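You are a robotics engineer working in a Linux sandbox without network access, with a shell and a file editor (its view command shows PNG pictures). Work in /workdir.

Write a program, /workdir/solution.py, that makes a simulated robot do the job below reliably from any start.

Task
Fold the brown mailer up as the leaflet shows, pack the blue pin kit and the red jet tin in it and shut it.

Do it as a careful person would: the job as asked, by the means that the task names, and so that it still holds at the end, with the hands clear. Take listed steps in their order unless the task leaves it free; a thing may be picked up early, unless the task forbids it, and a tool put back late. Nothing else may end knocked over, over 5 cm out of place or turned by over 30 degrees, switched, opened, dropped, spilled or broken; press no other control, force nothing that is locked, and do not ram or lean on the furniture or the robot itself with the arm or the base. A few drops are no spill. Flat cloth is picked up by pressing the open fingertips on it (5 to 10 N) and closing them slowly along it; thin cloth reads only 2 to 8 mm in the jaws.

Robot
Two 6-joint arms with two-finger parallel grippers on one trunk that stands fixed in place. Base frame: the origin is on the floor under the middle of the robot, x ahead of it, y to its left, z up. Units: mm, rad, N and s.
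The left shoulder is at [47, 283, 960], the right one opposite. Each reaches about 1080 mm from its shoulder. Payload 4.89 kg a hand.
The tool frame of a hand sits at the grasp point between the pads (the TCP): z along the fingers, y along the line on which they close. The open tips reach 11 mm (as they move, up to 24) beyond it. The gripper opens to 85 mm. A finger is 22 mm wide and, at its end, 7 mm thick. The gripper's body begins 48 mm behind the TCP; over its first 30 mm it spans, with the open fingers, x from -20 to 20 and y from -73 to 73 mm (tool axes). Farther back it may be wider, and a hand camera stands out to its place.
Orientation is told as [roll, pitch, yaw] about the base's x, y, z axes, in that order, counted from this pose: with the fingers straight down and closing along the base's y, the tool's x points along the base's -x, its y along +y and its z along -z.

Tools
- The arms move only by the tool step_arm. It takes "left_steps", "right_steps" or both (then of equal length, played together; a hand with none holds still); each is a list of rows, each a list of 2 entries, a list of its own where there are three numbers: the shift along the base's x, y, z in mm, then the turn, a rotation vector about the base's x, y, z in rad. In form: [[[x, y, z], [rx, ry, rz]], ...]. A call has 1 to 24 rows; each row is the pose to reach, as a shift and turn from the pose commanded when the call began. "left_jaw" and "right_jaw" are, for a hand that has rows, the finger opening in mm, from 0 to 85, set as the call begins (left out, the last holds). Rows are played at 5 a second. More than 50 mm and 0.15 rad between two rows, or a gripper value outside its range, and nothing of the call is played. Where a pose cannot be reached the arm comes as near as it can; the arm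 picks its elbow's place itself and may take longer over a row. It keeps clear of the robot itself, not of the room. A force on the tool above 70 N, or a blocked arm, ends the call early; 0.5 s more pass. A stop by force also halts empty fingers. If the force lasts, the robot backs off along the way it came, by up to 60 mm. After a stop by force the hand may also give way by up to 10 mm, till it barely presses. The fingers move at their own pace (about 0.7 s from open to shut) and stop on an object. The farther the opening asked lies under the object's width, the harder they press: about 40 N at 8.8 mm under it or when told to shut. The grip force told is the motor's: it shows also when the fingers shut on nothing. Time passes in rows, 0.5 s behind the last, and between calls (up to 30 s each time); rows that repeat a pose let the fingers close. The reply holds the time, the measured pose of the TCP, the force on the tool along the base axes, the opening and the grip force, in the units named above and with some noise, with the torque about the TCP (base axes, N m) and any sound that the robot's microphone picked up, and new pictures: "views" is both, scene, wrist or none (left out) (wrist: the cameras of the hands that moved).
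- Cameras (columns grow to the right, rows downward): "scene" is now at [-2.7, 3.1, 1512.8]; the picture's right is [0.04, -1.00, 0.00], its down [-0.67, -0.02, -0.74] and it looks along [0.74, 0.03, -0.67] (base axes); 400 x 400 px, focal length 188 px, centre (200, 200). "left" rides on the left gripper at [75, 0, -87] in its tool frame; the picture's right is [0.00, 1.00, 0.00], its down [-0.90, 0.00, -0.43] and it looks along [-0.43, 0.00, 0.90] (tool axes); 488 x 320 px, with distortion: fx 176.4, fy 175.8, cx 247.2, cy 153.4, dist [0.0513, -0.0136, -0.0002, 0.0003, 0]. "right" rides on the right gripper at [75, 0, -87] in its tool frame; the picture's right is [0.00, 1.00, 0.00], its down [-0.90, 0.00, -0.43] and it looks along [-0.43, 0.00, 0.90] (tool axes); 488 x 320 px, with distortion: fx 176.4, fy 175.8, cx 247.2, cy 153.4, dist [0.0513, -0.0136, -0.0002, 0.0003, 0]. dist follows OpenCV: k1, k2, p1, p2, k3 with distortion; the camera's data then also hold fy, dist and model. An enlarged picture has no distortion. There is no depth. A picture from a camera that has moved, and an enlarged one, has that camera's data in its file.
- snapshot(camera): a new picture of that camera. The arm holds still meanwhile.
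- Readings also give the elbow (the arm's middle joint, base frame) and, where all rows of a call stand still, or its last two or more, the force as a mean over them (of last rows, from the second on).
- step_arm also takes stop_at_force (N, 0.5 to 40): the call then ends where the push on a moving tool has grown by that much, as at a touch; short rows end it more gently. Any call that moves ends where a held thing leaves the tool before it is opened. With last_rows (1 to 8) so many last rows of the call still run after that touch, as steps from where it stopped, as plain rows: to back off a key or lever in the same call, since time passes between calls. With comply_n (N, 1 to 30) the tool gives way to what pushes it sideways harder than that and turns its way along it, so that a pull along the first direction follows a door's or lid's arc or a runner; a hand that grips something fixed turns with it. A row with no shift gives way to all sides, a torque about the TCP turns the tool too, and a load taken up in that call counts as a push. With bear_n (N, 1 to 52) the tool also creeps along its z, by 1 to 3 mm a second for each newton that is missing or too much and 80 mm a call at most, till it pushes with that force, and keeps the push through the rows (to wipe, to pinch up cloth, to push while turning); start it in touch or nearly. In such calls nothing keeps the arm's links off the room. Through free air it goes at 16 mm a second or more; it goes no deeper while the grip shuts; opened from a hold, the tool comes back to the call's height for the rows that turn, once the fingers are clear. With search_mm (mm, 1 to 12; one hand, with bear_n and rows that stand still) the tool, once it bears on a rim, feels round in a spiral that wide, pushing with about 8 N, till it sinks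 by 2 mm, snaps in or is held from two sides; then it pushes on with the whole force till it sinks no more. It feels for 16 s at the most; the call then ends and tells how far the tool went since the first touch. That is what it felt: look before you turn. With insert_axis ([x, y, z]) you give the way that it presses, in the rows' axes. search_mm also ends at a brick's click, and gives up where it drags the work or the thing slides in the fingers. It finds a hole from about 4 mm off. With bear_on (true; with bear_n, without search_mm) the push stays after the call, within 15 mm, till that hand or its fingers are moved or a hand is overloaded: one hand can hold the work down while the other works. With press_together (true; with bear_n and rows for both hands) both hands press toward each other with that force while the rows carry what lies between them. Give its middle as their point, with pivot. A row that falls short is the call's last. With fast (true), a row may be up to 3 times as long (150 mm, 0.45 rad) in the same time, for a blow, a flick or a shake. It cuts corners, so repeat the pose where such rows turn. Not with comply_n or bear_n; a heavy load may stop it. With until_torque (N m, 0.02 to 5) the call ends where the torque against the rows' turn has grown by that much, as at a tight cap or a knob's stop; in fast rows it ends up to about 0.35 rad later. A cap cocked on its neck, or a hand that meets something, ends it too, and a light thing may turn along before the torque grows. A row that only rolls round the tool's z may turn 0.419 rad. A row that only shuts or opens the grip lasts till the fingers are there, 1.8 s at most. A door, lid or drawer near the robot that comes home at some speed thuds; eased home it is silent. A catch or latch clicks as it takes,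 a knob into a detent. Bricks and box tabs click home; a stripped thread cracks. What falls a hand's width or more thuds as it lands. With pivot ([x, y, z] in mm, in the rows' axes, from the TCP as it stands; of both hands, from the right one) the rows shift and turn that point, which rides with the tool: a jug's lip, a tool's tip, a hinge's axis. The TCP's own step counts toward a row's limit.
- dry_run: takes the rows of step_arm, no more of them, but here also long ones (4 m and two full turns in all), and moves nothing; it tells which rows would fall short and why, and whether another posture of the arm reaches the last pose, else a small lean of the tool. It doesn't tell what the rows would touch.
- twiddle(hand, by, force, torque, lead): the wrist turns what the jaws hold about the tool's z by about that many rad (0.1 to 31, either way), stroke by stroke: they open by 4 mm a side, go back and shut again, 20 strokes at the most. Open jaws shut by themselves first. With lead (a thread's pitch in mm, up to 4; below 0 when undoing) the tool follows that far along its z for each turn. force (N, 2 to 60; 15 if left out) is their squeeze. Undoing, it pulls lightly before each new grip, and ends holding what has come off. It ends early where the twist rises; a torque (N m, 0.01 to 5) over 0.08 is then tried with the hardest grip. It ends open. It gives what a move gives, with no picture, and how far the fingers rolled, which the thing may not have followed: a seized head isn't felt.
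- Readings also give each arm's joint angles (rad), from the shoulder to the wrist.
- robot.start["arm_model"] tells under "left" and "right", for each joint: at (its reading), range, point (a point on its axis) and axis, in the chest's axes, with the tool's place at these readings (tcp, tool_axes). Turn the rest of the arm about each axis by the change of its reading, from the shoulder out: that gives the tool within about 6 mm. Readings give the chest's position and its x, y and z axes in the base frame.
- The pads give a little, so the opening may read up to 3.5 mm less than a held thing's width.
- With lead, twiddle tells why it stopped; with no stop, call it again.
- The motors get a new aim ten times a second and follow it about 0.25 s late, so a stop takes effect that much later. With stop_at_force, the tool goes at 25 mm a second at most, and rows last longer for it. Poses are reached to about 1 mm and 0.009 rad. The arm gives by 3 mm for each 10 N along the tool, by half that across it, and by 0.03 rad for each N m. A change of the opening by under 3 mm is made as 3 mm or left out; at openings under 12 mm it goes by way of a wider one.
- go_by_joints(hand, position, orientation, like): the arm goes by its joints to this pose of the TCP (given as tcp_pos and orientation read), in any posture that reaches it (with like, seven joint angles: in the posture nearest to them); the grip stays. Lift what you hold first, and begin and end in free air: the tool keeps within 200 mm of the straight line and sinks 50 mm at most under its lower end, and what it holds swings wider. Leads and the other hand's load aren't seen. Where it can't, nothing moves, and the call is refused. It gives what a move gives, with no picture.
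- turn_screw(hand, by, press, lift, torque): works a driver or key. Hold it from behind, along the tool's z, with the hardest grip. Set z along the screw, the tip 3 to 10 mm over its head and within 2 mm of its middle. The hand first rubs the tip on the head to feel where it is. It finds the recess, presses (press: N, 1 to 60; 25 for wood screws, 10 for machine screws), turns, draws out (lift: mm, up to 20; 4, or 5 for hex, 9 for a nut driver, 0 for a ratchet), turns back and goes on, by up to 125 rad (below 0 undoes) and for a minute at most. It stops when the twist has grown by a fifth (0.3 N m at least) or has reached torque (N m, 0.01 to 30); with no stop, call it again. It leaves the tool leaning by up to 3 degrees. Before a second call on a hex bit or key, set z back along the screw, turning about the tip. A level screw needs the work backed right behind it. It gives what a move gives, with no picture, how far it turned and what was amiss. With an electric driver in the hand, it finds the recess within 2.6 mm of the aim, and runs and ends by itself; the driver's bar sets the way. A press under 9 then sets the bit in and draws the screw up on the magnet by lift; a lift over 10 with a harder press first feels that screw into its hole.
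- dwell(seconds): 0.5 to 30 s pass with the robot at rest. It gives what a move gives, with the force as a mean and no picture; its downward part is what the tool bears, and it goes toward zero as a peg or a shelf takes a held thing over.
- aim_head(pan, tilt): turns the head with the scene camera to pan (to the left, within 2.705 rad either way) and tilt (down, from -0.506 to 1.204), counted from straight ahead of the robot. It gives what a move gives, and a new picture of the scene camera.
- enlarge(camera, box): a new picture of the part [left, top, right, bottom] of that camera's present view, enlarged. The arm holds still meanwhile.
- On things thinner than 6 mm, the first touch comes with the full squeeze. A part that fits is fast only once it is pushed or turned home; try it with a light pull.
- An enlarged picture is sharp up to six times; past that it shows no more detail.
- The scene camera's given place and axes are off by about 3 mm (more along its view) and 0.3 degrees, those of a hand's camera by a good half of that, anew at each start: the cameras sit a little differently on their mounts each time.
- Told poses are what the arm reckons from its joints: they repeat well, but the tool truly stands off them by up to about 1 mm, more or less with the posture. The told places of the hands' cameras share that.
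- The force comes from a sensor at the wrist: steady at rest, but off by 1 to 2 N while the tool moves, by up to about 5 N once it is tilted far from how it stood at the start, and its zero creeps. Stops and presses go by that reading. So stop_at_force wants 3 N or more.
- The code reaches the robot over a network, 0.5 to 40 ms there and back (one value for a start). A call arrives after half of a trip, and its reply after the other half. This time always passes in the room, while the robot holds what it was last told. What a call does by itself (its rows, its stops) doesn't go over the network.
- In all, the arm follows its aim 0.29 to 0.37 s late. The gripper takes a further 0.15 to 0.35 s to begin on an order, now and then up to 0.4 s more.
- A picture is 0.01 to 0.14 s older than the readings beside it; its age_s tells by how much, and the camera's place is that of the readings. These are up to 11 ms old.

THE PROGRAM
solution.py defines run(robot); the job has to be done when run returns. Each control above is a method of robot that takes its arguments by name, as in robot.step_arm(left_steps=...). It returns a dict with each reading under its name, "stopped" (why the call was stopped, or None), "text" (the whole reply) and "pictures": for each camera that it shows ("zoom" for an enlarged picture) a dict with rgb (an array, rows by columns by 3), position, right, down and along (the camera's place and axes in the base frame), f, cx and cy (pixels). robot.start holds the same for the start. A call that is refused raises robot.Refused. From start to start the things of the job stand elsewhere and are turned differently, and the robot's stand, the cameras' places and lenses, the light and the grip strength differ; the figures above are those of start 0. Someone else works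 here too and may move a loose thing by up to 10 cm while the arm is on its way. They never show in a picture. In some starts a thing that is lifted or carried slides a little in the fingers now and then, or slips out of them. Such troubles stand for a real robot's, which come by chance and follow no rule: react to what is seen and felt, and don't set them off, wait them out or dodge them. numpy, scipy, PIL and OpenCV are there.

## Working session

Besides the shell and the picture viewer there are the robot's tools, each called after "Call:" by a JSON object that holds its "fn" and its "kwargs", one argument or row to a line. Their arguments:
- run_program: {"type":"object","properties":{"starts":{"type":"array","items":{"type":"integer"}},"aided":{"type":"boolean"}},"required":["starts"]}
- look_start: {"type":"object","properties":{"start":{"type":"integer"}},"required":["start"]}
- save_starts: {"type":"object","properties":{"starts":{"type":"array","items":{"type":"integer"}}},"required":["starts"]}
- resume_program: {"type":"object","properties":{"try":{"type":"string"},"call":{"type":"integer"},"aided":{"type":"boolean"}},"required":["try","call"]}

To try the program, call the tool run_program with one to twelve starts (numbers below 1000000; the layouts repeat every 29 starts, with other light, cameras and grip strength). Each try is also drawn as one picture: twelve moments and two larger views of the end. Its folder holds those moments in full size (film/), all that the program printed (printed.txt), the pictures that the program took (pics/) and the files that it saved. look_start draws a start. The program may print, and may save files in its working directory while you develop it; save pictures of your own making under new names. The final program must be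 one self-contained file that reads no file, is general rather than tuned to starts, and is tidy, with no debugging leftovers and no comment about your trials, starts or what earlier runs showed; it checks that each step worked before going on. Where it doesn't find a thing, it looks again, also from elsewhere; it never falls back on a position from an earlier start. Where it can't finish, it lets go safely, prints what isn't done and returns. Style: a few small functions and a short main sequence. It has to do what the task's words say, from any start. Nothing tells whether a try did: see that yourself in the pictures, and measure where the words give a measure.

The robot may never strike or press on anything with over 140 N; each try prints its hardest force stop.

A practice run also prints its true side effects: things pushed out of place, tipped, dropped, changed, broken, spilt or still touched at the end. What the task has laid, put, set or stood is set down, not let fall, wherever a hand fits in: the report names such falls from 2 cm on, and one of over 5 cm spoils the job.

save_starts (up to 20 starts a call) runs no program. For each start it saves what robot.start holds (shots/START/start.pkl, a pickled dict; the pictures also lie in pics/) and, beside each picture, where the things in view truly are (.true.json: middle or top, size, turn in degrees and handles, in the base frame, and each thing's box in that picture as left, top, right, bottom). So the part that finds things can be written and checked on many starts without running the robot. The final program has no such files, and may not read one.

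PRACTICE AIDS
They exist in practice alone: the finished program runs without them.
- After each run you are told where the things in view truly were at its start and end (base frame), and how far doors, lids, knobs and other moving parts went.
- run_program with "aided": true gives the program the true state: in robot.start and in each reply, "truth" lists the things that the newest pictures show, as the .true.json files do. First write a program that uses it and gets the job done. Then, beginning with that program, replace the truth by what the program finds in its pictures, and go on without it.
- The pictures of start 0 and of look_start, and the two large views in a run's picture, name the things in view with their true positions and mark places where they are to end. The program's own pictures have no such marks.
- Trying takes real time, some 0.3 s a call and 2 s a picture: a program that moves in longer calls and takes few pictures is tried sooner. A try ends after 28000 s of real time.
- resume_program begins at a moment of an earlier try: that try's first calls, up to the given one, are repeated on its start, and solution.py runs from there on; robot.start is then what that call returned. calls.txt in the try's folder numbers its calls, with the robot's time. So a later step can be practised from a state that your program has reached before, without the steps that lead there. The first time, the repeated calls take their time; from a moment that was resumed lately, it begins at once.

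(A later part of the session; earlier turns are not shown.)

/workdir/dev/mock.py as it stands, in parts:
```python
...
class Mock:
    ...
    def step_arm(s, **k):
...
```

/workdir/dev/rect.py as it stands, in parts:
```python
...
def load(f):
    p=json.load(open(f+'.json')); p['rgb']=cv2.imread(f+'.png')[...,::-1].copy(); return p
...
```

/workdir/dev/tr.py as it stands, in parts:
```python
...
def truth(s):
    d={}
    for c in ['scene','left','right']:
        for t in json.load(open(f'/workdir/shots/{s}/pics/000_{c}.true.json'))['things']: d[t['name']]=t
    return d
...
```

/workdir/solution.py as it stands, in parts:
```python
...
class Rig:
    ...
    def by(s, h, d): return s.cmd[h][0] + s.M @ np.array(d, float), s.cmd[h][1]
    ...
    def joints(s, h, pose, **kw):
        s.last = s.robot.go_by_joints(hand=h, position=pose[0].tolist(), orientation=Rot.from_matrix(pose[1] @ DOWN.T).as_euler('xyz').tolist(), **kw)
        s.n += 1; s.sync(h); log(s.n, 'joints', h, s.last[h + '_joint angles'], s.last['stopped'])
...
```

```bash
cd /workdir/dev; cat > p0.py <<'P'
"""Fold the brown mailer, pack the pin kit and the jet tin into it, and shut it.

Lengths are in mm and angles in degrees. The mailer's own frame has its origin on the table under
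the middle of the base panel, u to the right, v toward the lid and z up. A side s is 1 (right) or -1.
Card springs back, so every fold is bent well past its angle and held there for a while.
"""
from collections import namedtuple
from itertools import product

import cv2
import numpy as np
from scipy.ndimage import map_coordinates
from scipy.spatial.transform import Rotation

U, V, Z = np.eye(3)
DOWN = np.diag([-1.0, 1.0, -1.0])
HAND = {1: 'right', -1: 'left'}
TABLE = 740.0
PLACE = ('x', 'y', 'yaw')

# The blank, as panel: (parent, hinge, outline). A hinge (a, 0) is the line u = a, and (0, b) is v = b.
PANELS = {name: (parent, hinge, [(s * u, v) for s in HAND for u, v in half]) for name, parent, hinge, half in (
    ('base', None, None, [(98.2, -56.5), (98.2, 56.5)]),
    ('front', 'base', (0, -56.5), [(95, -56.5), (95, -118.3)]),
    ('back', 'base', (0, 56.5), [(95, 56.5), (95, 119.5)]),
    ('lid', 'back', (0, 119.5), [(87, 119.5), (87, 229)]),
    ('flap', 'lid', (0, 229), [(82, 229), (82, 268), (77, 280.5), (64, 285.5)]))}
EAR = [(95, 58.5), (143, 59), (146.5, 63), (146.5, 100.5), (122, 115), (95, 116.5)]
PANELS.update({(name, s): (parent, (s * hinge, 0), [(s * u, v) for u, v in outline])
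               for s in HAND for name, parent, hinge, outline in (
    ('front ear', 'front', 95, [(u, -v) for u, v in EAR]),
    ('back ear', 'back', 95, EAR),
    ('wing', 'lid', 87, [(87, 122), (107, 128.5), (127, 146.5), (141, 168), (141, 203), (87, 222.5)]),
    ('outer', 'base', 98.2, [(98.2, -58), (161.4, -58), (161.4, 58), (98.2, 58)]),
    ('top', ('outer', s), 161.4, [(161.4, -55), (168, -54), (168, 54), (161.4, 55)]),
    ('inner', ('top', s), 168, [(168, -53.5), (228, -50.5), (228, 50.5), (168, 53.5)]))})

Item = namedtuple('Item', 'name length width colour')
KIT = Item('pin kit', 85, 50, lambda view: (view.yellow < -0.42) & (view.red < 0.15))
TIN = Item('jet tin', 52, 52, lambda view: (view.red > 0.6) & (view.yellow < 0.3 * view.red - 0.17))

# How far each camera's shift (mm) and tilt may be off what the robot tells.
MOUNT_ERROR = {(camera, i): size * (2.5 if i < 3 else 0.25)
               for camera, size in (('scene', 1), ('left', 0.5), ('right', 0.5)) for i in range(6)}

# Points on the outside of the shut fingers, from their tip, in the tool's axes.
FINGERS = np.array([(a * x, b * y, -d) for a in HAND for b in HAND for d in range(0, 90, 2) for x, y in (
    (np.interp(d, [36, 40], [11, 19.5]), np.interp(d, [37, 44.5], [7.3, 20])),
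    (8, np.interp(d, [16, 18, 37, 51, 88], [7.3, 14, 16, 31, 61])))])


class Fumble(Exception):
    """A move didn't go as planned; the step can be tried again."""


class Stuck(Exception):
    """The job can't be finished."""


def rot(axis, angle):
    return cv2.Rodrigues(np.asarray(axis, float) / np.linalg.norm(axis) * np.radians(angle))[0]


def ramp(x, xs, ys):
    return float(np.interp(x, xs, ys))


def wrap(angle, period=360):
    return (angle + period / 2) % period - period / 2


def origin(frame):
    return np.array([frame['x'], frame['y'], TABLE])

P
cat > p1.py <<'P'

# ---------------------------------------------------------------------------------------- pictures
# A model is a dict of the mailer's place and fold angles, the x of the table's front edge,
# and the corrections to the cameras' mounts.

def corners(model):
    """The corners of both faces of each panel, in the base frame."""
    place = {None: (rot(Z, model['yaw']), origin(model) + 1.5 * Z)}
    found = []
    for name, (parent, hinge, outline) in PANELS.items():
        R, t = place[parent]
        if model.get(name):
            h = np.array([*hinge, 0.0])
            fold = rot((h[1], -h[0], 0), model[name])
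            R, t = R @ fold, R @ (h - fold @ h) + t
        place[name] = R, t
        found.append(np.array([(u, v, z) for z in (-1.5, 1.5) for u, v in outline]) @ R.T + t)
    return found


class View:
    """An undistorted picture, with its colours told as log ratios relative to the table's green."""

    def __init__(self, camera, picture, model):
        self.camera, self.f, rgb = camera, picture['f'], picture['rgb']
        self.centre = np.array([picture['cx'], picture['cy']]) - 0.5
        self.position = np.array(picture['position'], float)
        self.axes = np.column_stack([picture[k] for k in ('right', 'down', 'along')])
        if 'dist' in picture:
            old, new = (np.array([[self.f, 0, self.centre[0]], [0, f, self.centre[1]], [0, 0, 1]])
                        for f in (picture['fy'], self.f))
            rgb = cv2.undistort(rgb, old, np.array(picture['dist'], float), None, new)
        level = np.log(cv2.GaussianBlur(rgb.astype('f4'), (0, 0), 0.7) + 4)
        red, yellow = level[..., 0] - level[..., 1], level[..., 1] - level[..., 2]
        x, y, _ = np.moveaxis(self.ground(model, np.dstack(np.indices(red.shape)[::-1])), 2, 0)
        floor = x < model.get('edge', 0)
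        near = (abs(x - 850) < 450) & (abs(y) < 750) & ~floor
        green = near & (red < -0.05) & (yellow > 0.08)
        red0, yellow0, level0 = (np.median(a[green if green.any() else ...]) for a in (red, yellow, level[..., 1]))
        self.red, self.yellow, self.bright = red - red0, yellow - yellow0, level[..., 1] - level0
        self.table = near & (self.red < 0.16) & (abs(self.yellow) < 0.16)
        self.card = ((self.red > 0.24) & (self.yellow > np.maximum(0, 0.4 * self.red - 0.2))
                     & (self.bright > -1.2) & ~floor)
        self.evidence = self.card.astype('f4') - self.table

    def mount(self, model):
        error = np.array([model.get((self.camera, i), 0.0) for i in range(6)])
        return self.position + self.axes @ error[:3], self.axes @ cv2.Rodrigues(np.radians(error[3:]))[0]

    def project(self, model, points):
        position, axes = self.mount(model)
        q = (points - position) @ axes
        return self.f * q[..., :2] / np.maximum(q[..., 2:], 10) + self.centre

    def ground(self, model, pixels, height=0.0):
        """Where the rays through these pixels come down to this height over the table."""
        position, axes = self.mount(model)
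        rays = (pixels - self.centre) / self.f @ axes[:, :2].T + axes[:, 2]
        return position + rays * (TABLE + height - position[2]) / np.minimum(rays[..., 2:], -1e-6)

    def silhouette(self, model, panels):
        """The mailer's mask, and the panels' contours as pairs of corner numbers."""
        mask, edges, first = np.zeros(self.red.shape, 'u1'), [], 0
        for points in panels:
            pixels = self.project(model, points)
            hull = cv2.convexHull(pixels.astype('f4'), returnPoints=False).ravel()
            cv2.fillConvexPoly(mask, np.round(pixels[hull] * 8).astype('i4'), 1, shift=3)
            edges += zip(first + hull, first + np.roll(hull, -1))
            first += len(points)
        return mask, np.array(edges)


def sample(image, pixels, order=0):
    return map_coordinates(image, [pixels[..., 1], pixels[..., 0]], order=order)


def pixels_of(mask):
    return np.argwhere(mask)[:, ::-1]


def table_edge(view, model):
    """The x at which the green of the table begins."""
    x, y = np.meshgrid(np.arange(400.0, 1000), np.arange(-350.0, 350, 8))
    green = sample(view.table.astype('f4'), view.project(model, np.dstack([x, y, 0 * x + TABLE])), 1) > 0.5
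    return float(np.percentile(np.where(green.any(1), x[0, green.argmax(1)], 1000), 25))


def overlap(views, model):
    """How many pixels of the model's silhouette lie on card, less those on bare table."""
    panels = corners(model)
    return sum(float(view.evidence[view.silhouette(model, panels)[0] > 0].sum()) for view in views)


def search(views, model, shift, turn):
    """The place within this shift and turn at which most of the mailer falls on card."""
    points = np.vstack([p.mean(0) + 0.85 * (p[:len(p) // 2] - p.mean(0))
                        for p in corners({**model, 'x': 0, 'y': 0, 'yaw': 0})])
    for shift, step, turn, angle in ((shift, 14, turn, 6), (15, 3, 6, 1.5)):
        grid = np.array([(model['x'] + x, model['y'] + y, 0)
                         for x, y in product(np.arange(-shift, shift + 1, step), repeat=2)])
        options = []
        for yaw in model['yaw'] + np.arange(-turn, turn + 1, angle):
            placed = grid[:, None] + points @ rot(Z, yaw).T
            score = sum(sample(view.evidence, view.project(model, placed)).mean(1) for view in views)
            options.append((score.max(), *grid[score.argmax(), :2], yaw))
        model = {**model, **dict(zip(PLACE, max(options)[1:]))}
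    return model


def contour_errors(view, model, span):
    """Points on the model's contour (two corners and a share between them), their normals, and
    how many pixels along these, within span mm, the picture passes from card to table."""
    panels = corners(model)
    mask, edges = view.silhouette(model, panels)
    pixels = view.project(model, np.vstack(panels))
    along = pixels[edges[:, 1]] - pixels[edges[:, 0]]
    length = np.linalg.norm(along, axis=1)
    count = np.minimum(length // 4, 100).astype(int)
    which = np.repeat(np.arange(len(edges)), count)
    share = np.concatenate([(np.arange(n) + 0.5) / n for n in count])[:, None]
    normal = along[which, ::-1] * (1, -1) / length[which, None]
    at = pixels[edges[which, 0]] + share * along[which]
    reach = int(3 + span * view.f / np.linalg.norm(origin(model) - view.position))
    steps = np.arange(-reach - 4, reach + 5)
    card, table = (sample(m, at[:, None] + steps[:, None] * normal[:, None]) for m in (view.card, view.table))
    border = (card[:, :-8] & card[:, 2:-6] & table[:, 6:-2] & table[:, 8:]) * (reach + 1 - abs(steps[4:-4]))
    error = steps[4:-4][border.argmax(1)].astype(float)
    for _ in range(2):
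        window = at[:, None] + (error[:, None] + np.arange(-2.75, 3, 0.5))[..., None] * normal[:, None]
        error += 6 * np.clip((sample(view.red, window, 1) - 0.15) / 0.22, 0, 1).mean(1) - 3
    keep = (sample(mask, at + 3 * normal) == 0) & border.any(1)
    return edges[which[keep]], share[keep], normal[keep], error[keep]


def refine(views, model, free):
    """Fit the model's contours to the pictures; free maps each value to fit to its uncertainty."""
    start, model, sigma = model, dict(model), np.array(list(free.values()), float)
    for span in (12, 10, 7, 5, 3, 2, 1.5, 1.5):
        trials = [model] + [{**model, k: model.get(k, 0) + 0.05} for k in free]
        points = [np.vstack(corners(trial)) for trial in trials]
        A, b = [np.diag(1 / sigma)], [np.array([start.get(k, 0) - model.get(k, 0) for k in free]) / sigma]
        model['matched'] = 0
        for view in views:
            ends, share, normal, error = contour_errors(view, model, span)
            pixels = np.array([view.project(trial, p) for trial, p in zip(trials, points)])
            moved = (pixels[1:] - pixels[0]) / 0.05
            slope = (((1 - share) * moved[:, ends[:, 0]] + share * moved[:, ends[:, 1]]) * normal).sum(2).T
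            weight = 0.7 / (1 + (error / (0.6 * span)) ** 2)
            A.append(slope * weight[:, None])
            b.append(error * weight)
            model['matched'] += int((abs(error) < 1.2).sum())
        change = np.linalg.lstsq(np.vstack(A), np.concatenate(b), rcond=None)[0]
        model.update({k: model.get(k, 0) + d for k, d in zip(free, change)})
    return model


def measure(views, model, folds):
    """Fit place and angles. The given folds may stand at any angle, the others near their last."""
    bent = [name for name in PANELS if name in model]
    free = {'x': 20, 'y': 20, 'yaw': 10, **dict.fromkeys(bent, 6),
            **{k: size / (4 if bent else 1) for k, size in MOUNT_ERROR.items()}}
    fitted = refine(views, model, free)
    if not folds:
        return fitted
    for name in list(folds) * 2:
        angles = [fitted[name], *range(-60 if name == 'lid' else 0, 121, 10)]
        fitted[name] = max(angles, key=lambda a: overlap(views, {**fitted, name: a}) - 1.5 * abs(a - fitted[name]))
    return refine(views, {**fitted, **{k: model[k] for k in MOUNT_ERROR}}, free)


def find_item(view, model, item):
    """The place of a blob of the item's colour and size that lies on the table, or None."""
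    coloured = item.colour(view)
    other = (~view.table & ~view.card & (view.bright > -0.7)) | coloured
    blobs = cv2.connectedComponents(cv2.morphologyEx(other.astype('u1'), cv2.MORPH_OPEN, np.ones((3, 3))))[1]
    options = []
    for label in np.unique(blobs[coloured & (blobs > 0)]):
        blob = (blobs == label).astype('u1')
        around = cv2.dilate(blob, np.ones((15, 15))) > blob
        (x, y), (a, b), yaw = cv2.minAreaRect(view.ground(model, pixels_of(blob), 9)[:, :2].astype('f4'))
        misfit = max(abs(max(a, b) - item.length - 10), abs(min(a, b) - item.width - 10))
        if misfit < 20 and abs(view.evidence[around]).mean() > 0.5:
            options.append((misfit, x, y, yaw if a > b else yaw + 90))
    return dict(zip(PLACE, min(options)[1:])) if options else None

P
cat > p2.py <<'P'

# ------------------------------------------------------------------------------------------ moving
# A pose is the TCP's position and the tool's axes in the base frame.

def tool(lean_u=0, lean_v=0, camera=(0, -1)):
    """Axes of a tool that points down, its body leaning toward u and v, its camera to one side."""
    x = np.array([*camera, 0.0])
    upright = np.column_stack([x, np.cross(-Z, x), -Z])
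    return rot((-lean_v, lean_u, 0), np.hypot(lean_u, lean_v)) @ upright if lean_u or lean_v else upright


def pose(frame, tip, R, opening=0):
    """The pose that puts the middle of the fingertips at this point of a frame."""
    M = rot(Z, frame['yaw'])
    beyond = np.sqrt(57.5 ** 2 - (opening / 2 - 5.6) ** 2) - 33
    return origin(frame) + M @ (np.asarray(tip, float) - beyond * R[:, 2]), M @ R


def low(R, opening=0):
    """How far the fingertips' lowest corner lies under their middle."""
    return 11 * abs(R[2, 0]) + (7 + opening / 2) * abs(R[2, 1])


def within_reach(s, frame, tip, R):
    """R, leant toward the shoulder as far as it takes to reach this point of the frame."""
    away = rot(Z, -frame['yaw']) @ (origin(frame) - (47, -283 * s, 0)) + tip
    return rot(np.cross(Z, away), -ramp(np.hypot(*away[:2]), [835, 1005], [0, 35])) @ R


def between(a, b, share):
    turn = Rotation.from_matrix(b[1] @ a[1].T).as_rotvec()
    return a[0] + share * (b[0] - a[0]), cv2.Rodrigues(share * turn)[0] @ a[1]


class Job:
    """The robot, the poses last asked of its hands, and the model of the mailer."""

    def __init__(self, robot):
        self.robot, self.reply = robot, robot.start
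        self.asked = {s: self.measured(s) for s in HAND}
        self.model = {'x': 740, 'y': 0, 'yaw': -90, **dict.fromkeys(MOUNT_ERROR, 0.0)}
        self.head, self.views = None, []

    def read(self, s, name):
        return self.reply[f'{HAND[s]}_{name}']

    def measured(self, s):
        turn = Rotation.from_euler('xyz', self.read(s, 'orientation')).as_matrix()
        return np.array(self.read(s, 'tcp_pos'), float), turn @ DOWN

    def at(self, tip, R, opening=0):
        return pose(self.model, tip, R, opening)

    def raised(self, s, height):
        return self.asked[s][0] + height * Z, self.asked[s][1]

    def behind(self, hinge, flat, up, length, angle, radius, R):
        """The pose in which the shut fingers, touching a panel from behind, hold it at this angle."""
        c, s = np.cos(np.radians(angle)), np.sin(np.radians(angle))
        along, normal = c * flat + s * up, c * up - s * flat
        outside = FINGERS @ R.T
        touching = outside[radius + outside @ along < length]
        return self.at(hinge + radius * along - normal * ((touching @ normal).max() + 1.5), R)

    def play(self, rows, jaws, **options):
        """One call of the arms through these poses; tells why it stopped, if it did."""
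        for s, poses in rows.items():
            p0, R0 = self.asked[s]
            options[HAND[s] + '_steps'] = [[(p - p0).tolist(), Rotation.from_matrix(R @ R0.T).as_rotvec().tolist()]
                                           for p, R in poses]
            if s in jaws:
                options[HAND[s] + '_jaw'] = float(jaws[s])
        self.reply = self.robot.step_arm(**options)
        for s, poses in rows.items():
            self.asked[s] = self.measured(s) if self.reply['stopped'] else poses[-1]
        return self.reply['stopped']

    def move(self, paths, jaws=None, step=30, turn=0.14, hold=0, **options):
        """Take the hands through their lists of poses together, by rows of this size at most."""
        rows = {s: [self.asked[s]] for s in paths}
        for i in range(max(map(len, paths.values()))):
            legs = {s: (rows[s][-1], path[min(i, len(path) - 1)]) for s, path in paths.items()}
            count = 1 + int(max(max(np.linalg.norm(b[0] - a[0]) / step,
                                    Rotation.from_matrix(b[1] @ a[1].T).magnitude() / turn) for a, b in legs.values()))
            for s, (a, b) in legs.items():
                rows[s] += [between(a, b, (k + 1) / count) for k in range(count)]
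        rows = {s: poses[1:] + poses[-1:] * hold for s, poses in rows.items()}
        for first in range(0, max(map(len, rows.values())), 24):
            stopped = self.play({s: poses[first:first + 24] for s, poses in rows.items()}, jaws or {}, **options)
            if stopped or max(np.linalg.norm(self.read(s, 'wrist_force')) for s in HAND) > 50:
                raise Fumble(stopped or 'a hand presses too hard')

    def feel(self, s, target, force=4):
        """Go straight toward the target pose till the hand touches; tells whether it did."""
        start = self.asked[s]
        way = target[0] - start[0]
        count = int(np.clip(np.linalg.norm(way) / 2, 1, 24))
        if not self.play({s: [between(start, target, (k + 1) / count) for k in range(count)]}, {}, stop_at_force=force):
            return False
        self.asked[s] = between(start, target, (self.asked[s][0] - start[0]) @ way / (way @ way))
        return True

    def descend(self, s, target):
        """Go to a pose close to the work, expecting to touch nothing."""
        if self.feel(s, target, 8):
            raise Fumble('something is in the way of the fingers')

    def set_jaw(self, s, opening, hold=2):
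        self.move({s: [self.asked[s]]}, {s: opening}, hold=hold)
        return self.read(s, 'width')

    def let_go(self, s, opening, away):
        """Open the fingers and take them away. The robot may halt as the held thing leaves them."""
        for path in ([self.asked[s]] * 3, [away]):
            for attempt in range(3):
                try:
                    self.move({s: path}, {s: opening}, step=25)
                    break
                except Fumble:
                    if attempt == 2 or 'left the tool' not in str(self.reply['stopped']):
                        raise

    def wait(self, seconds):
        self.reply = self.robot.dwell(seconds=seconds)

    def hand_view(self, s):
        return View(HAND[s], self.robot.snapshot(camera=HAND[s])['pictures'][HAND[s]], self.model)

    def head_view(self, centre, radius):
        """An enlarged picture from the head of what lies within this radius of a point."""
        half = int(np.clip(self.head.f * radius / np.linalg.norm(centre - self.head.position), 34, 190))
        column, row = np.clip(self.head.project(self.model, centre), half, 400 - half).astype(int).tolist()
        reply = self.robot.enlarge(camera='scene', box=[column - half, row - half, column + half, row + half])
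        return View('scene', reply['pictures']['zoom'], self.model)


# ----------------------------------------------------------------------------------------- looking

def stand_back(job, height=200):
    """Hold the shut hands up on either side of the mailer, their cameras looking at it."""
    frame = {'x': min(job.model['x'], 800), 'y': job.model['y'], 'yaw': -90}
    job.move({s: [pose(frame, (215 * s, 20, height), tool(30 * s, 0, (s, 0)))] for s in HAND},
             dict.fromkeys(HAND, 0), step=45, hold=1)


def withdraw(job):
    """After a fumble: let go, and back both hands out along their fingers."""
    for s in HAND:
        width, (p, R) = job.read(s, 'width'), job.asked[s]
        job.let_go(s, min(width + 16, 85) if width > 1.5 else 0, (p - 70 * R[:, 2] + 15 * Z, R))


def survey(job, pan=0.0, tilt=0.8):
    """Search the whole table for the mailer with the head camera."""
    picture = job.robot.aim_head(pan=pan, tilt=tilt)['pictures']['scene']
    job.head = View('scene', picture, job.model)
    job.model.setdefault('edge', table_edge(job.head, job.model))
    job.model = search([job.head], {**job.model, 'x': job.model['edge'] + 170, 'y': 0}, 280, 180)


def look(job, folds=()):
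    """Measure the mailer with all three cameras; if it isn't found, look again from elsewhere."""
    for height, pan in ((200, 0), (280, 0.15), (240, -0.15)):
        if pan:
            survey(job, pan)
        stand_back(job, height)
        job.views = [job.head_view(np.vstack(corners(job.model)).mean(0), 330), *map(job.hand_view, HAND)]
        fits = [measure(job.views, guess, folds) for guess in (job.model, search(job.views, job.model, 126, 36))]
        best = max(fits, key=lambda fit: fit['matched'])
        if best['matched'] > 80:
            job.model = best
            return
    raise Stuck("I can't find the mailer")


def locate(job, item):
    """The place of an item on the table, from the head camera or else from the hands'."""
    for y, radius in ((300, 380), (-300, 380), (0, 380), (0, 750)):
        place = find_item(job.head_view(np.array([job.model['edge'] + 200, y, TABLE]), radius), job.model, item)
        if place:
            return place
    for s in HAND:
        job.move({s: [pose({**job.model, 'yaw': -90}, (330 * s, 80, 260), tool())]}, {s: 85}, step=45, hold=1)
        place = find_item(job.hand_view(s), job.model, item)
        if place:
            return place
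    raise Fumble(f"I can't find the {item.name}")

P
cat > p3.py <<'P'

# --------------------------------------------------------------------------------- moving the items

def side_of(place):
    return 1 if place['y'] < 0 else -1


def over_item(s, item, place, height, opening):
    """The pose with the jaws across an item at this place, their lowest corner at this height."""
    yaw = wrap(place['yaw'], 180)
    if item.length == item.width:
        yaw = np.degrees(np.arctan2(place['y'] + 283 * s, place['x'] - 47))
    frame = {**place, 'yaw': yaw}
    R = within_reach(s, frame, 0 * Z, DOWN)
    return pose(frame, (height + low(R, item.width)) * Z, R, opening)


def holds(job, s, item):
    return abs(job.read(s, 'width') - item.width) < 5


def pick(job, item, place):
    """Grip an item, after checking its place from close by. Tells the hand and the place."""
    s, wide = side_of(place), item.width + 30
    for _ in range(4):
        job.move({s: [over_item(s, item, place, 90, item.width)]}, {s: wide}, step=45, hold=1)
        seen = find_item(job.hand_view(s), job.model, item)
        if not seen:
            raise Fumble(f'the {item.name} is not where it was')
        steady, place = np.linalg.norm(origin(seen) - origin(place)) < 15, seen
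        if steady:
            break
    job.move({s: [over_item(s, item, place, 25, item.width)]}, step=20)
    job.descend(s, over_item(s, item, place, 3, item.width))
    job.set_jaw(s, item.width - 7, hold=4)
    if not holds(job, s, item):
        raise Fumble(f'the fingers missed the {item.name}')
    return s, place


def set_down(job, s, item, target):
    """Lower a held item toward the target pose till it stands, and let it go."""
    job.feel(s, target, 3)
    job.move({s: [job.raised(s, 1)]})
    job.let_go(s, item.width + 8, job.raised(s, 85))


# ------------------------------------------------------------------------- bringing the blank round

def route(model):
    """Places that take the blank clear of the leaflet, turn its lid away from the robot,
    and leave its front wall hanging over the table's edge."""
    turn = wrap(model['yaw'] + 90)
    places = [{'x': model['edge'] + ramp(abs(t), [0, 30, 80], [80, 100, 175]), 'y': 0, 'yaw': t - 90}
              for t in np.linspace(turn, 0, 2 + int(abs(turn) / 6))]
    return [{k: model[k] for k in PLACE}, {**places[0], 'y': model['y']}] + places


def squared(model):
    return abs(model['x'] - model['edge'] - 80) < 6 and abs(model['y']) < 60 and abs(wrap(model['yaw'] + 90)) < 3


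def in_the_way(model, item, x, y):
    """Whether an item here would be swept by the blank or lie where the hands fold it."""
    radius = np.hypot(item.length, item.width) / 2 if item is KIT else item.width / 2
    hulls = [cv2.convexHull(np.vstack(corners(place))[:, :2].astype('f4')) for place in route(model)]
    swept = max(cv2.pointPolygonTest(hull, (float(x), float(y)), True) for hull in hulls) > -radius - 15
    return swept or (abs(y) < 330 + radius and x < model['edge'] + 150 + radius)


def clear_away(job, item):
    """Carry an item that is in the way to the nearest free spot on its side of the table."""
    model, place = job.model, locate(job, item)
    if not in_the_way(model, item, place['x'], place['y']):
        return
    s, place = pick(job, item, place)
    spots = sorted(product(model['edge'] + np.arange(100, 280, 25), -s * np.arange(250, 500, 25)),
                   key=lambda p: np.hypot(p[0] - place['x'], p[1] - place['y']))
    x, y = next((p for p in spots if not any(in_the_way(model, item, p[0] + dx, p[1] + 12 * s) for dx in (-12, 12))),
                (model['edge'] + 200, -490 * s))
    spot = {**place, 'x': x, 'y': y}
    job.move({s: [over_item(s, item, p, 13, item.width) for p in (place, spot)]}, step=20)
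    set_down(job, s, item, over_item(s, item, spot, 0, item.width))
    raise Fumble(f'the {item.name} was in the way')


def slide_blank(job):
    """Take the blank along its route between two fingers in opposite corners of its outline."""
    places, turn = route(job.model), wrap(job.model['yaw'] + 90)
    if abs(turn) > 95:
        places = [p for p in places if abs(wrap(p['yaw'] + 90)) > 82]
    slant = (1 if turn > 0 else -1) * (1 if abs(turn) > 95 else -1)
    right = -1 if abs(turn) > 95 else 1
    middle = rot(Z, places[len(places) // 2]['yaw'])
    camera = min(((1, 0), (-1, 0), (0, 1), (0, -1)), key=lambda c: middle[0, :2] @ c)

    def finger(s, place, gap, height):
        out = right * s * np.array([U, slant * V])
        corner = (146.5, 58) @ out
        R = within_reach(s, place, corner, tool(camera=camera))
        outside = FINGERS @ R.T
        lowest = outside[outside[:, 2] < outside[:, 2].min() + 2.6]
        return pose(place, corner + (gap - (lowest @ out.T).min(0)) @ out + (height - lowest[:, 2].min()) * Z, R)

    job.move({s: [finger(s, places[0], 9, z) for z in (60, 12)] for s in HAND}, step=40)
    height = {}
    for s in HAND:
        job.feel(s, finger(s, places[0], 9, -3))
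        height[s] = job.asked[s][0][2] - finger(s, places[0], 9, 0)[0][2] + 0.7
        if height[s] > 2.8:
            raise Fumble('a finger came down on the blank')
    job.move({s: [finger(s, places[0], 9, height[s])] + [finger(s, p, 1.5, height[s]) for p in places]
              for s in HAND}, step=10, turn=0.07, hold=1)
    job.model.update(places[-1])
    job.move({s: [finger(s, places[-1], 7, z) for z in (height[s] + 1, 60)] for s in HAND})


def square_up(job):
    for item in (KIT, TIN):
        clear_away(job, item)
    slide_blank(job)

P
cat > p9.py <<'P'

# ------------------------------------------------------------------------------------ the sequence

def ensure(job, what, action, done, folds=None, tries=4):
    """Do a step and look at the result, until it is done. folds: the angles that it should leave."""
    for _ in range(tries):
        try:
            action()
            job.model.update(folds or {})
        except Fumble as trouble:
            print(f'{what}: {trouble}')
            withdraw(job)
        look(job, folds or ())
        if done():
            return
    raise Stuck(f"I couldn't {what}")


def run(robot):
    job = Job(robot)
    stand_back(job)
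    survey(job)
    look(job)
    job.model['edge'] = np.mean([table_edge(view, job.model) for view in job.views[1:]])
    ensure(job, 'square the blank up', lambda: square_up(job), lambda: squared(job.model), tries=8)
P
cat > devtail.py <<'P'


# ---- development harness
import sys, re, pickle, time
LOG = open('log.txt', 'w')
def log(*a): print(' '.join(map(str, a)).replace(', ', ','), file=LOG, flush=True)
def r1(v): return [round(float(x), 1) for x in v]
def short(k): return k[:2] if isinstance(k, str) else 'lr'[k[1] > 0] + ''.join(w[0] for w in k[0].split())
TRUE = {'front wall': 'front', 'back wall': 'back', 'lid': 'lid', 'tuck flap': 'flap', **{f'{HAND[s]} {a}': (b, s) for s in HAND for a, b in (('front ear', 'front ear'), ('back ear', 'back ear'), ('lid wing', 'wing'), ('outer wall', 'outer'), ('wall top', 'top'), ('inner wall', 'inner'))}}
class Spy:
    def __init__(s, robot): s.r = robot; s.start = robot.start; s.Refused = robot.Refused; s.n = 0; s.truth = {}; s.job = None; s.pics = []; s.t0 = time.time(); s.where = {}
    def __getattr__(s, name):
        def call(**k):
            r = getattr(s.r, name)(**k); s.n += 1; f = sys._getframe(1); tags = []
            while f:
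                n = f.f_code.co_name
                if n not in ('play', 'move', 'ensure', '<lambda>', '<listcomp>', 'run', 'call', '<module>', 'spy_look', 'real_run') and f.f_globals is globals(): tags.append(f'{n}:{f.f_lineno}')
                f = f.f_back
            for t in r.get('truth') or []:
                nm = t['name'].replace('brown mailer ', ''); s.truth[nm] = t
                if nm in ('brown mailer', 'blue pin kit', 'red jet tin'):
                    if nm in s.where and np.linalg.norm(np.subtract(t['centre'], s.where[nm])) > 8: log('   MOVED', nm, s.where[nm], t['centre'], t['yaw'], t['tilt'])
                    s.where[nm] = t['centre']
            if name in ('step_arm', 'dwell'):
                M = rot(Z, s.job.model['yaw']) if s.job else np.eye(3); o = origin(s.job.model) if s.job else 0; out = []
                for sd in (-1, 1):
                    h = HAND[sd]; R = Rotation.from_euler('xyz', r[h + '_orientation']).as_matrix() @ DOWN; w = r[h + '_width']
                    tip = M.T @ (r[h + '_tcp_pos'] + R[:, 2] * (np.sqrt(57.5 ** 2 - (w / 2 - 5.6) ** 2) - 33) - o); F = M.T @ r[h + '_wrist_force']
                    out.append((f'{h[0]}{r1(tip)}w{w:.0f}' if h + '_steps' in k else '') + (f'{h[0].upper()}{[int(round(x)) for x in F]}' if np.linalg.norm(F) > 4.5 else ''))
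                extra = [l for l in r['text'].split('\n') if not l.startswith(('left_', 'right_', 'chest', 'head', 't:', 'pictures', 'stops so far'))]
                extra = [re.sub(r'(left|right) joints allow[^]]*\]|the force on the tool changed.*|; the commanded pose.*', '', l) for l in extra]
                log(s.n, '%.0f' % r['t'], '<'.join(tags[:2]), *out, *extra)
            else: s.pics.append(s.n)
            return r
        return call
def true_model(T):
    m = {TRUE[k]: t['now'] for k, t in T.items() if k in TRUE and 'now' in t}
    t = T.get('brown mailer')
    return t and {**m, 'x': t['centre'][0], 'y': t['centre'][1], 'yaw': t['yaw'], 'tilt': t['tilt']}
real_look, real_run, real_init, real_find = look, run, Job.__init__, find_item
def look(job, folds=()):
    spy = job.robot; before = dict(job.model); t0 = time.process_time()
    try: real_look(job, folds)
    finally:
        m, T = job.model, true_model(spy.truth)
        pickle.dump(dict(before=before, after=dict(m), folds=list(folds), truth=dict(spy.truth), pics=spy.pics[-3:]), open(f'look{spy.n:03d}.pkl', 'wb'))
        log(spy.n, 'LOOK', r1([m['x'] - m['edge'], m['y'], wrap(m['yaw'] + 90)]), 'm%s cpu%.0f' % (m.get('matched'), time.process_time() - t0), 'err' if T else '', r1([m['x'] - T['x'], m['y'] - T['y'], wrap(m['yaw'] - T['yaw'])]) if T else '',
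            *[f"{short(k)}={m[k]:.0f}" + (f"/{T[k]:.0f}" if T and k in T else '') for k in PANELS if k in m])
def find_item(view, model, item):
    p = real_find(view, model, item); t = SPY.truth.get({'pin kit': 'blue pin kit', 'jet tin': 'red jet tin'}[item.name])
    if p or view.camera != 'scene': log('   find', item.name, view.camera, p and r1([p[k] for k in PLACE]), p and t and r1([p['x'] - t['centre'][0], p['y'] - t['centre'][1], wrap(p['yaw'] - t['yaw'], 180) * (item is KIT)]))
    return p
def init(job, robot): real_init(job, robot); robot.job = job
Job.__init__ = init
def print(*a): log('PRINT', *a); sys.stdout.write(' '.join(map(str, a)) + '\n')
def run(robot):
    global SPY
    SPY = Spy(robot)
    try: (globals().get('dev_run') or real_run)(SPY)
    finally: log('END', 'real %.0f s' % (time.time() - SPY.t0), SPY.job.model.get('edge'))
P
cat > mk.sh <<'P'
#!/bin/bash
# mk.sh [extra dev files]: development build;  mk.sh final: clean build
cd /workdir/dev
if [ "$1" = final ]; then cat p[0-9].py > ../solution.py; else cat p[0-9].py devtail.py "$@" > ../solution.py; fi
P
./mk.sh; cat > v6.py <<'P'
from tr import *
exec(''.join(open(f'p{i}.py').read() for i in (0,1,2,3)))
np.set_printoptions(precision=1,suppress=True,linewidth=200)
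L=pickle.load(open('layouts.pkl','rb'))
for s in range(29):
    st=start(s); d=truth(s); x=L[s]['pose']; m=dict(x=x[0],y=x[1],yaw=x[2],edge=L[s]['edge']); out=[]
    for c,n,it in (('left','blue pin kit',KIT),('right','red jet tin',TIN)):
        for cam in (c,'scene'):
            p=find_item(View(cam,st['pictures'][cam],m),m,it); t=d[n]
            out.append(p and np.array([p['x']-t['centre'][0],p['y']-t['centre'][1],wrap(p['yaw']-t['yaw'],180)*(it is KIT)]).round().astype(int))
        out.append(in_the_way(m,it,*t['centre'][:2]))
    print(s,*out)
P
python3 v6.py
```

```text
0 None [ 0 -4  1] False None [-4  0  0] False
1 [1 1 0] None False [ 3 -4  0] None True
2 [ 0 -2  0] [-2 -6 -4] False [4 0 0] [ 6 -7  0] False
3 [3 2 0] None True [ 4 -2  0] None True
4 [ 5  1 -1] None True None None False
5 [4 2 0] [ 3 -3 -4] True None None True
6 None [-17   2   2] False [ 2 -2  0] [-6  4  0] True
7 [ 3  2 -1] None False None None True
8 [5 5 0] [-7 -2  2] False [4 3 0] [-2 -3  0] False
9 [5 1 0] [ 0 -2 -3] True [ 3 -2  0] None False
10 [ 0 -2  0] None True [ 4 -1  0] None True
11 [4 0 0] [-8  3  1] False [3 1 0] [-3  7  0] False
12 None None False [-1 -2  0] None False
13 [1 2 0] [2 1 0] True [ 8 -1  0] [ 6 -2  0] False
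14 [ 1  3 -1] [-4 -1 -4] True [3 0 0] [-4 -5  0] True
15 [ 1 -1  0] [ 9  7 -1] True [1 0 0] [13  1  0] False
16 [ 2  0 -1] [ 4 -4  3] True [ 6 -2  0] None False
17 [4 1 0] None False [5 2 0] [ 9 -2  0] False
18 [ 0 -1  1] [3 4 2] True [ 2 -1  0] None False
19 [1 1 0] None True [0 0 0] None True
20 [ 2 -2 -1] [-2 -3 -2] True [ 2 -5  0] None False
21 [3 0 0] [-1  8 -1] True [2 0 0] [-3  7  0] False
22 [ 2  3 -1] None True [ 1 -4  0] None False
23 [ 6 -1  1] None False [-1  0  0] None False
24 None [-3  6  3] False [ 3 -1  0] [5 5 0] True
25 [4 0 0] [-11  -3   0] False [ 0 -3  0] [-8  2  0] True
26 [5 3 1] None True [7 1 0] None False
27 [2 1 1] None False [2 3 0] [5 5 0] True
28 [0 2 0] None True [ 2 -3  0] None True
```

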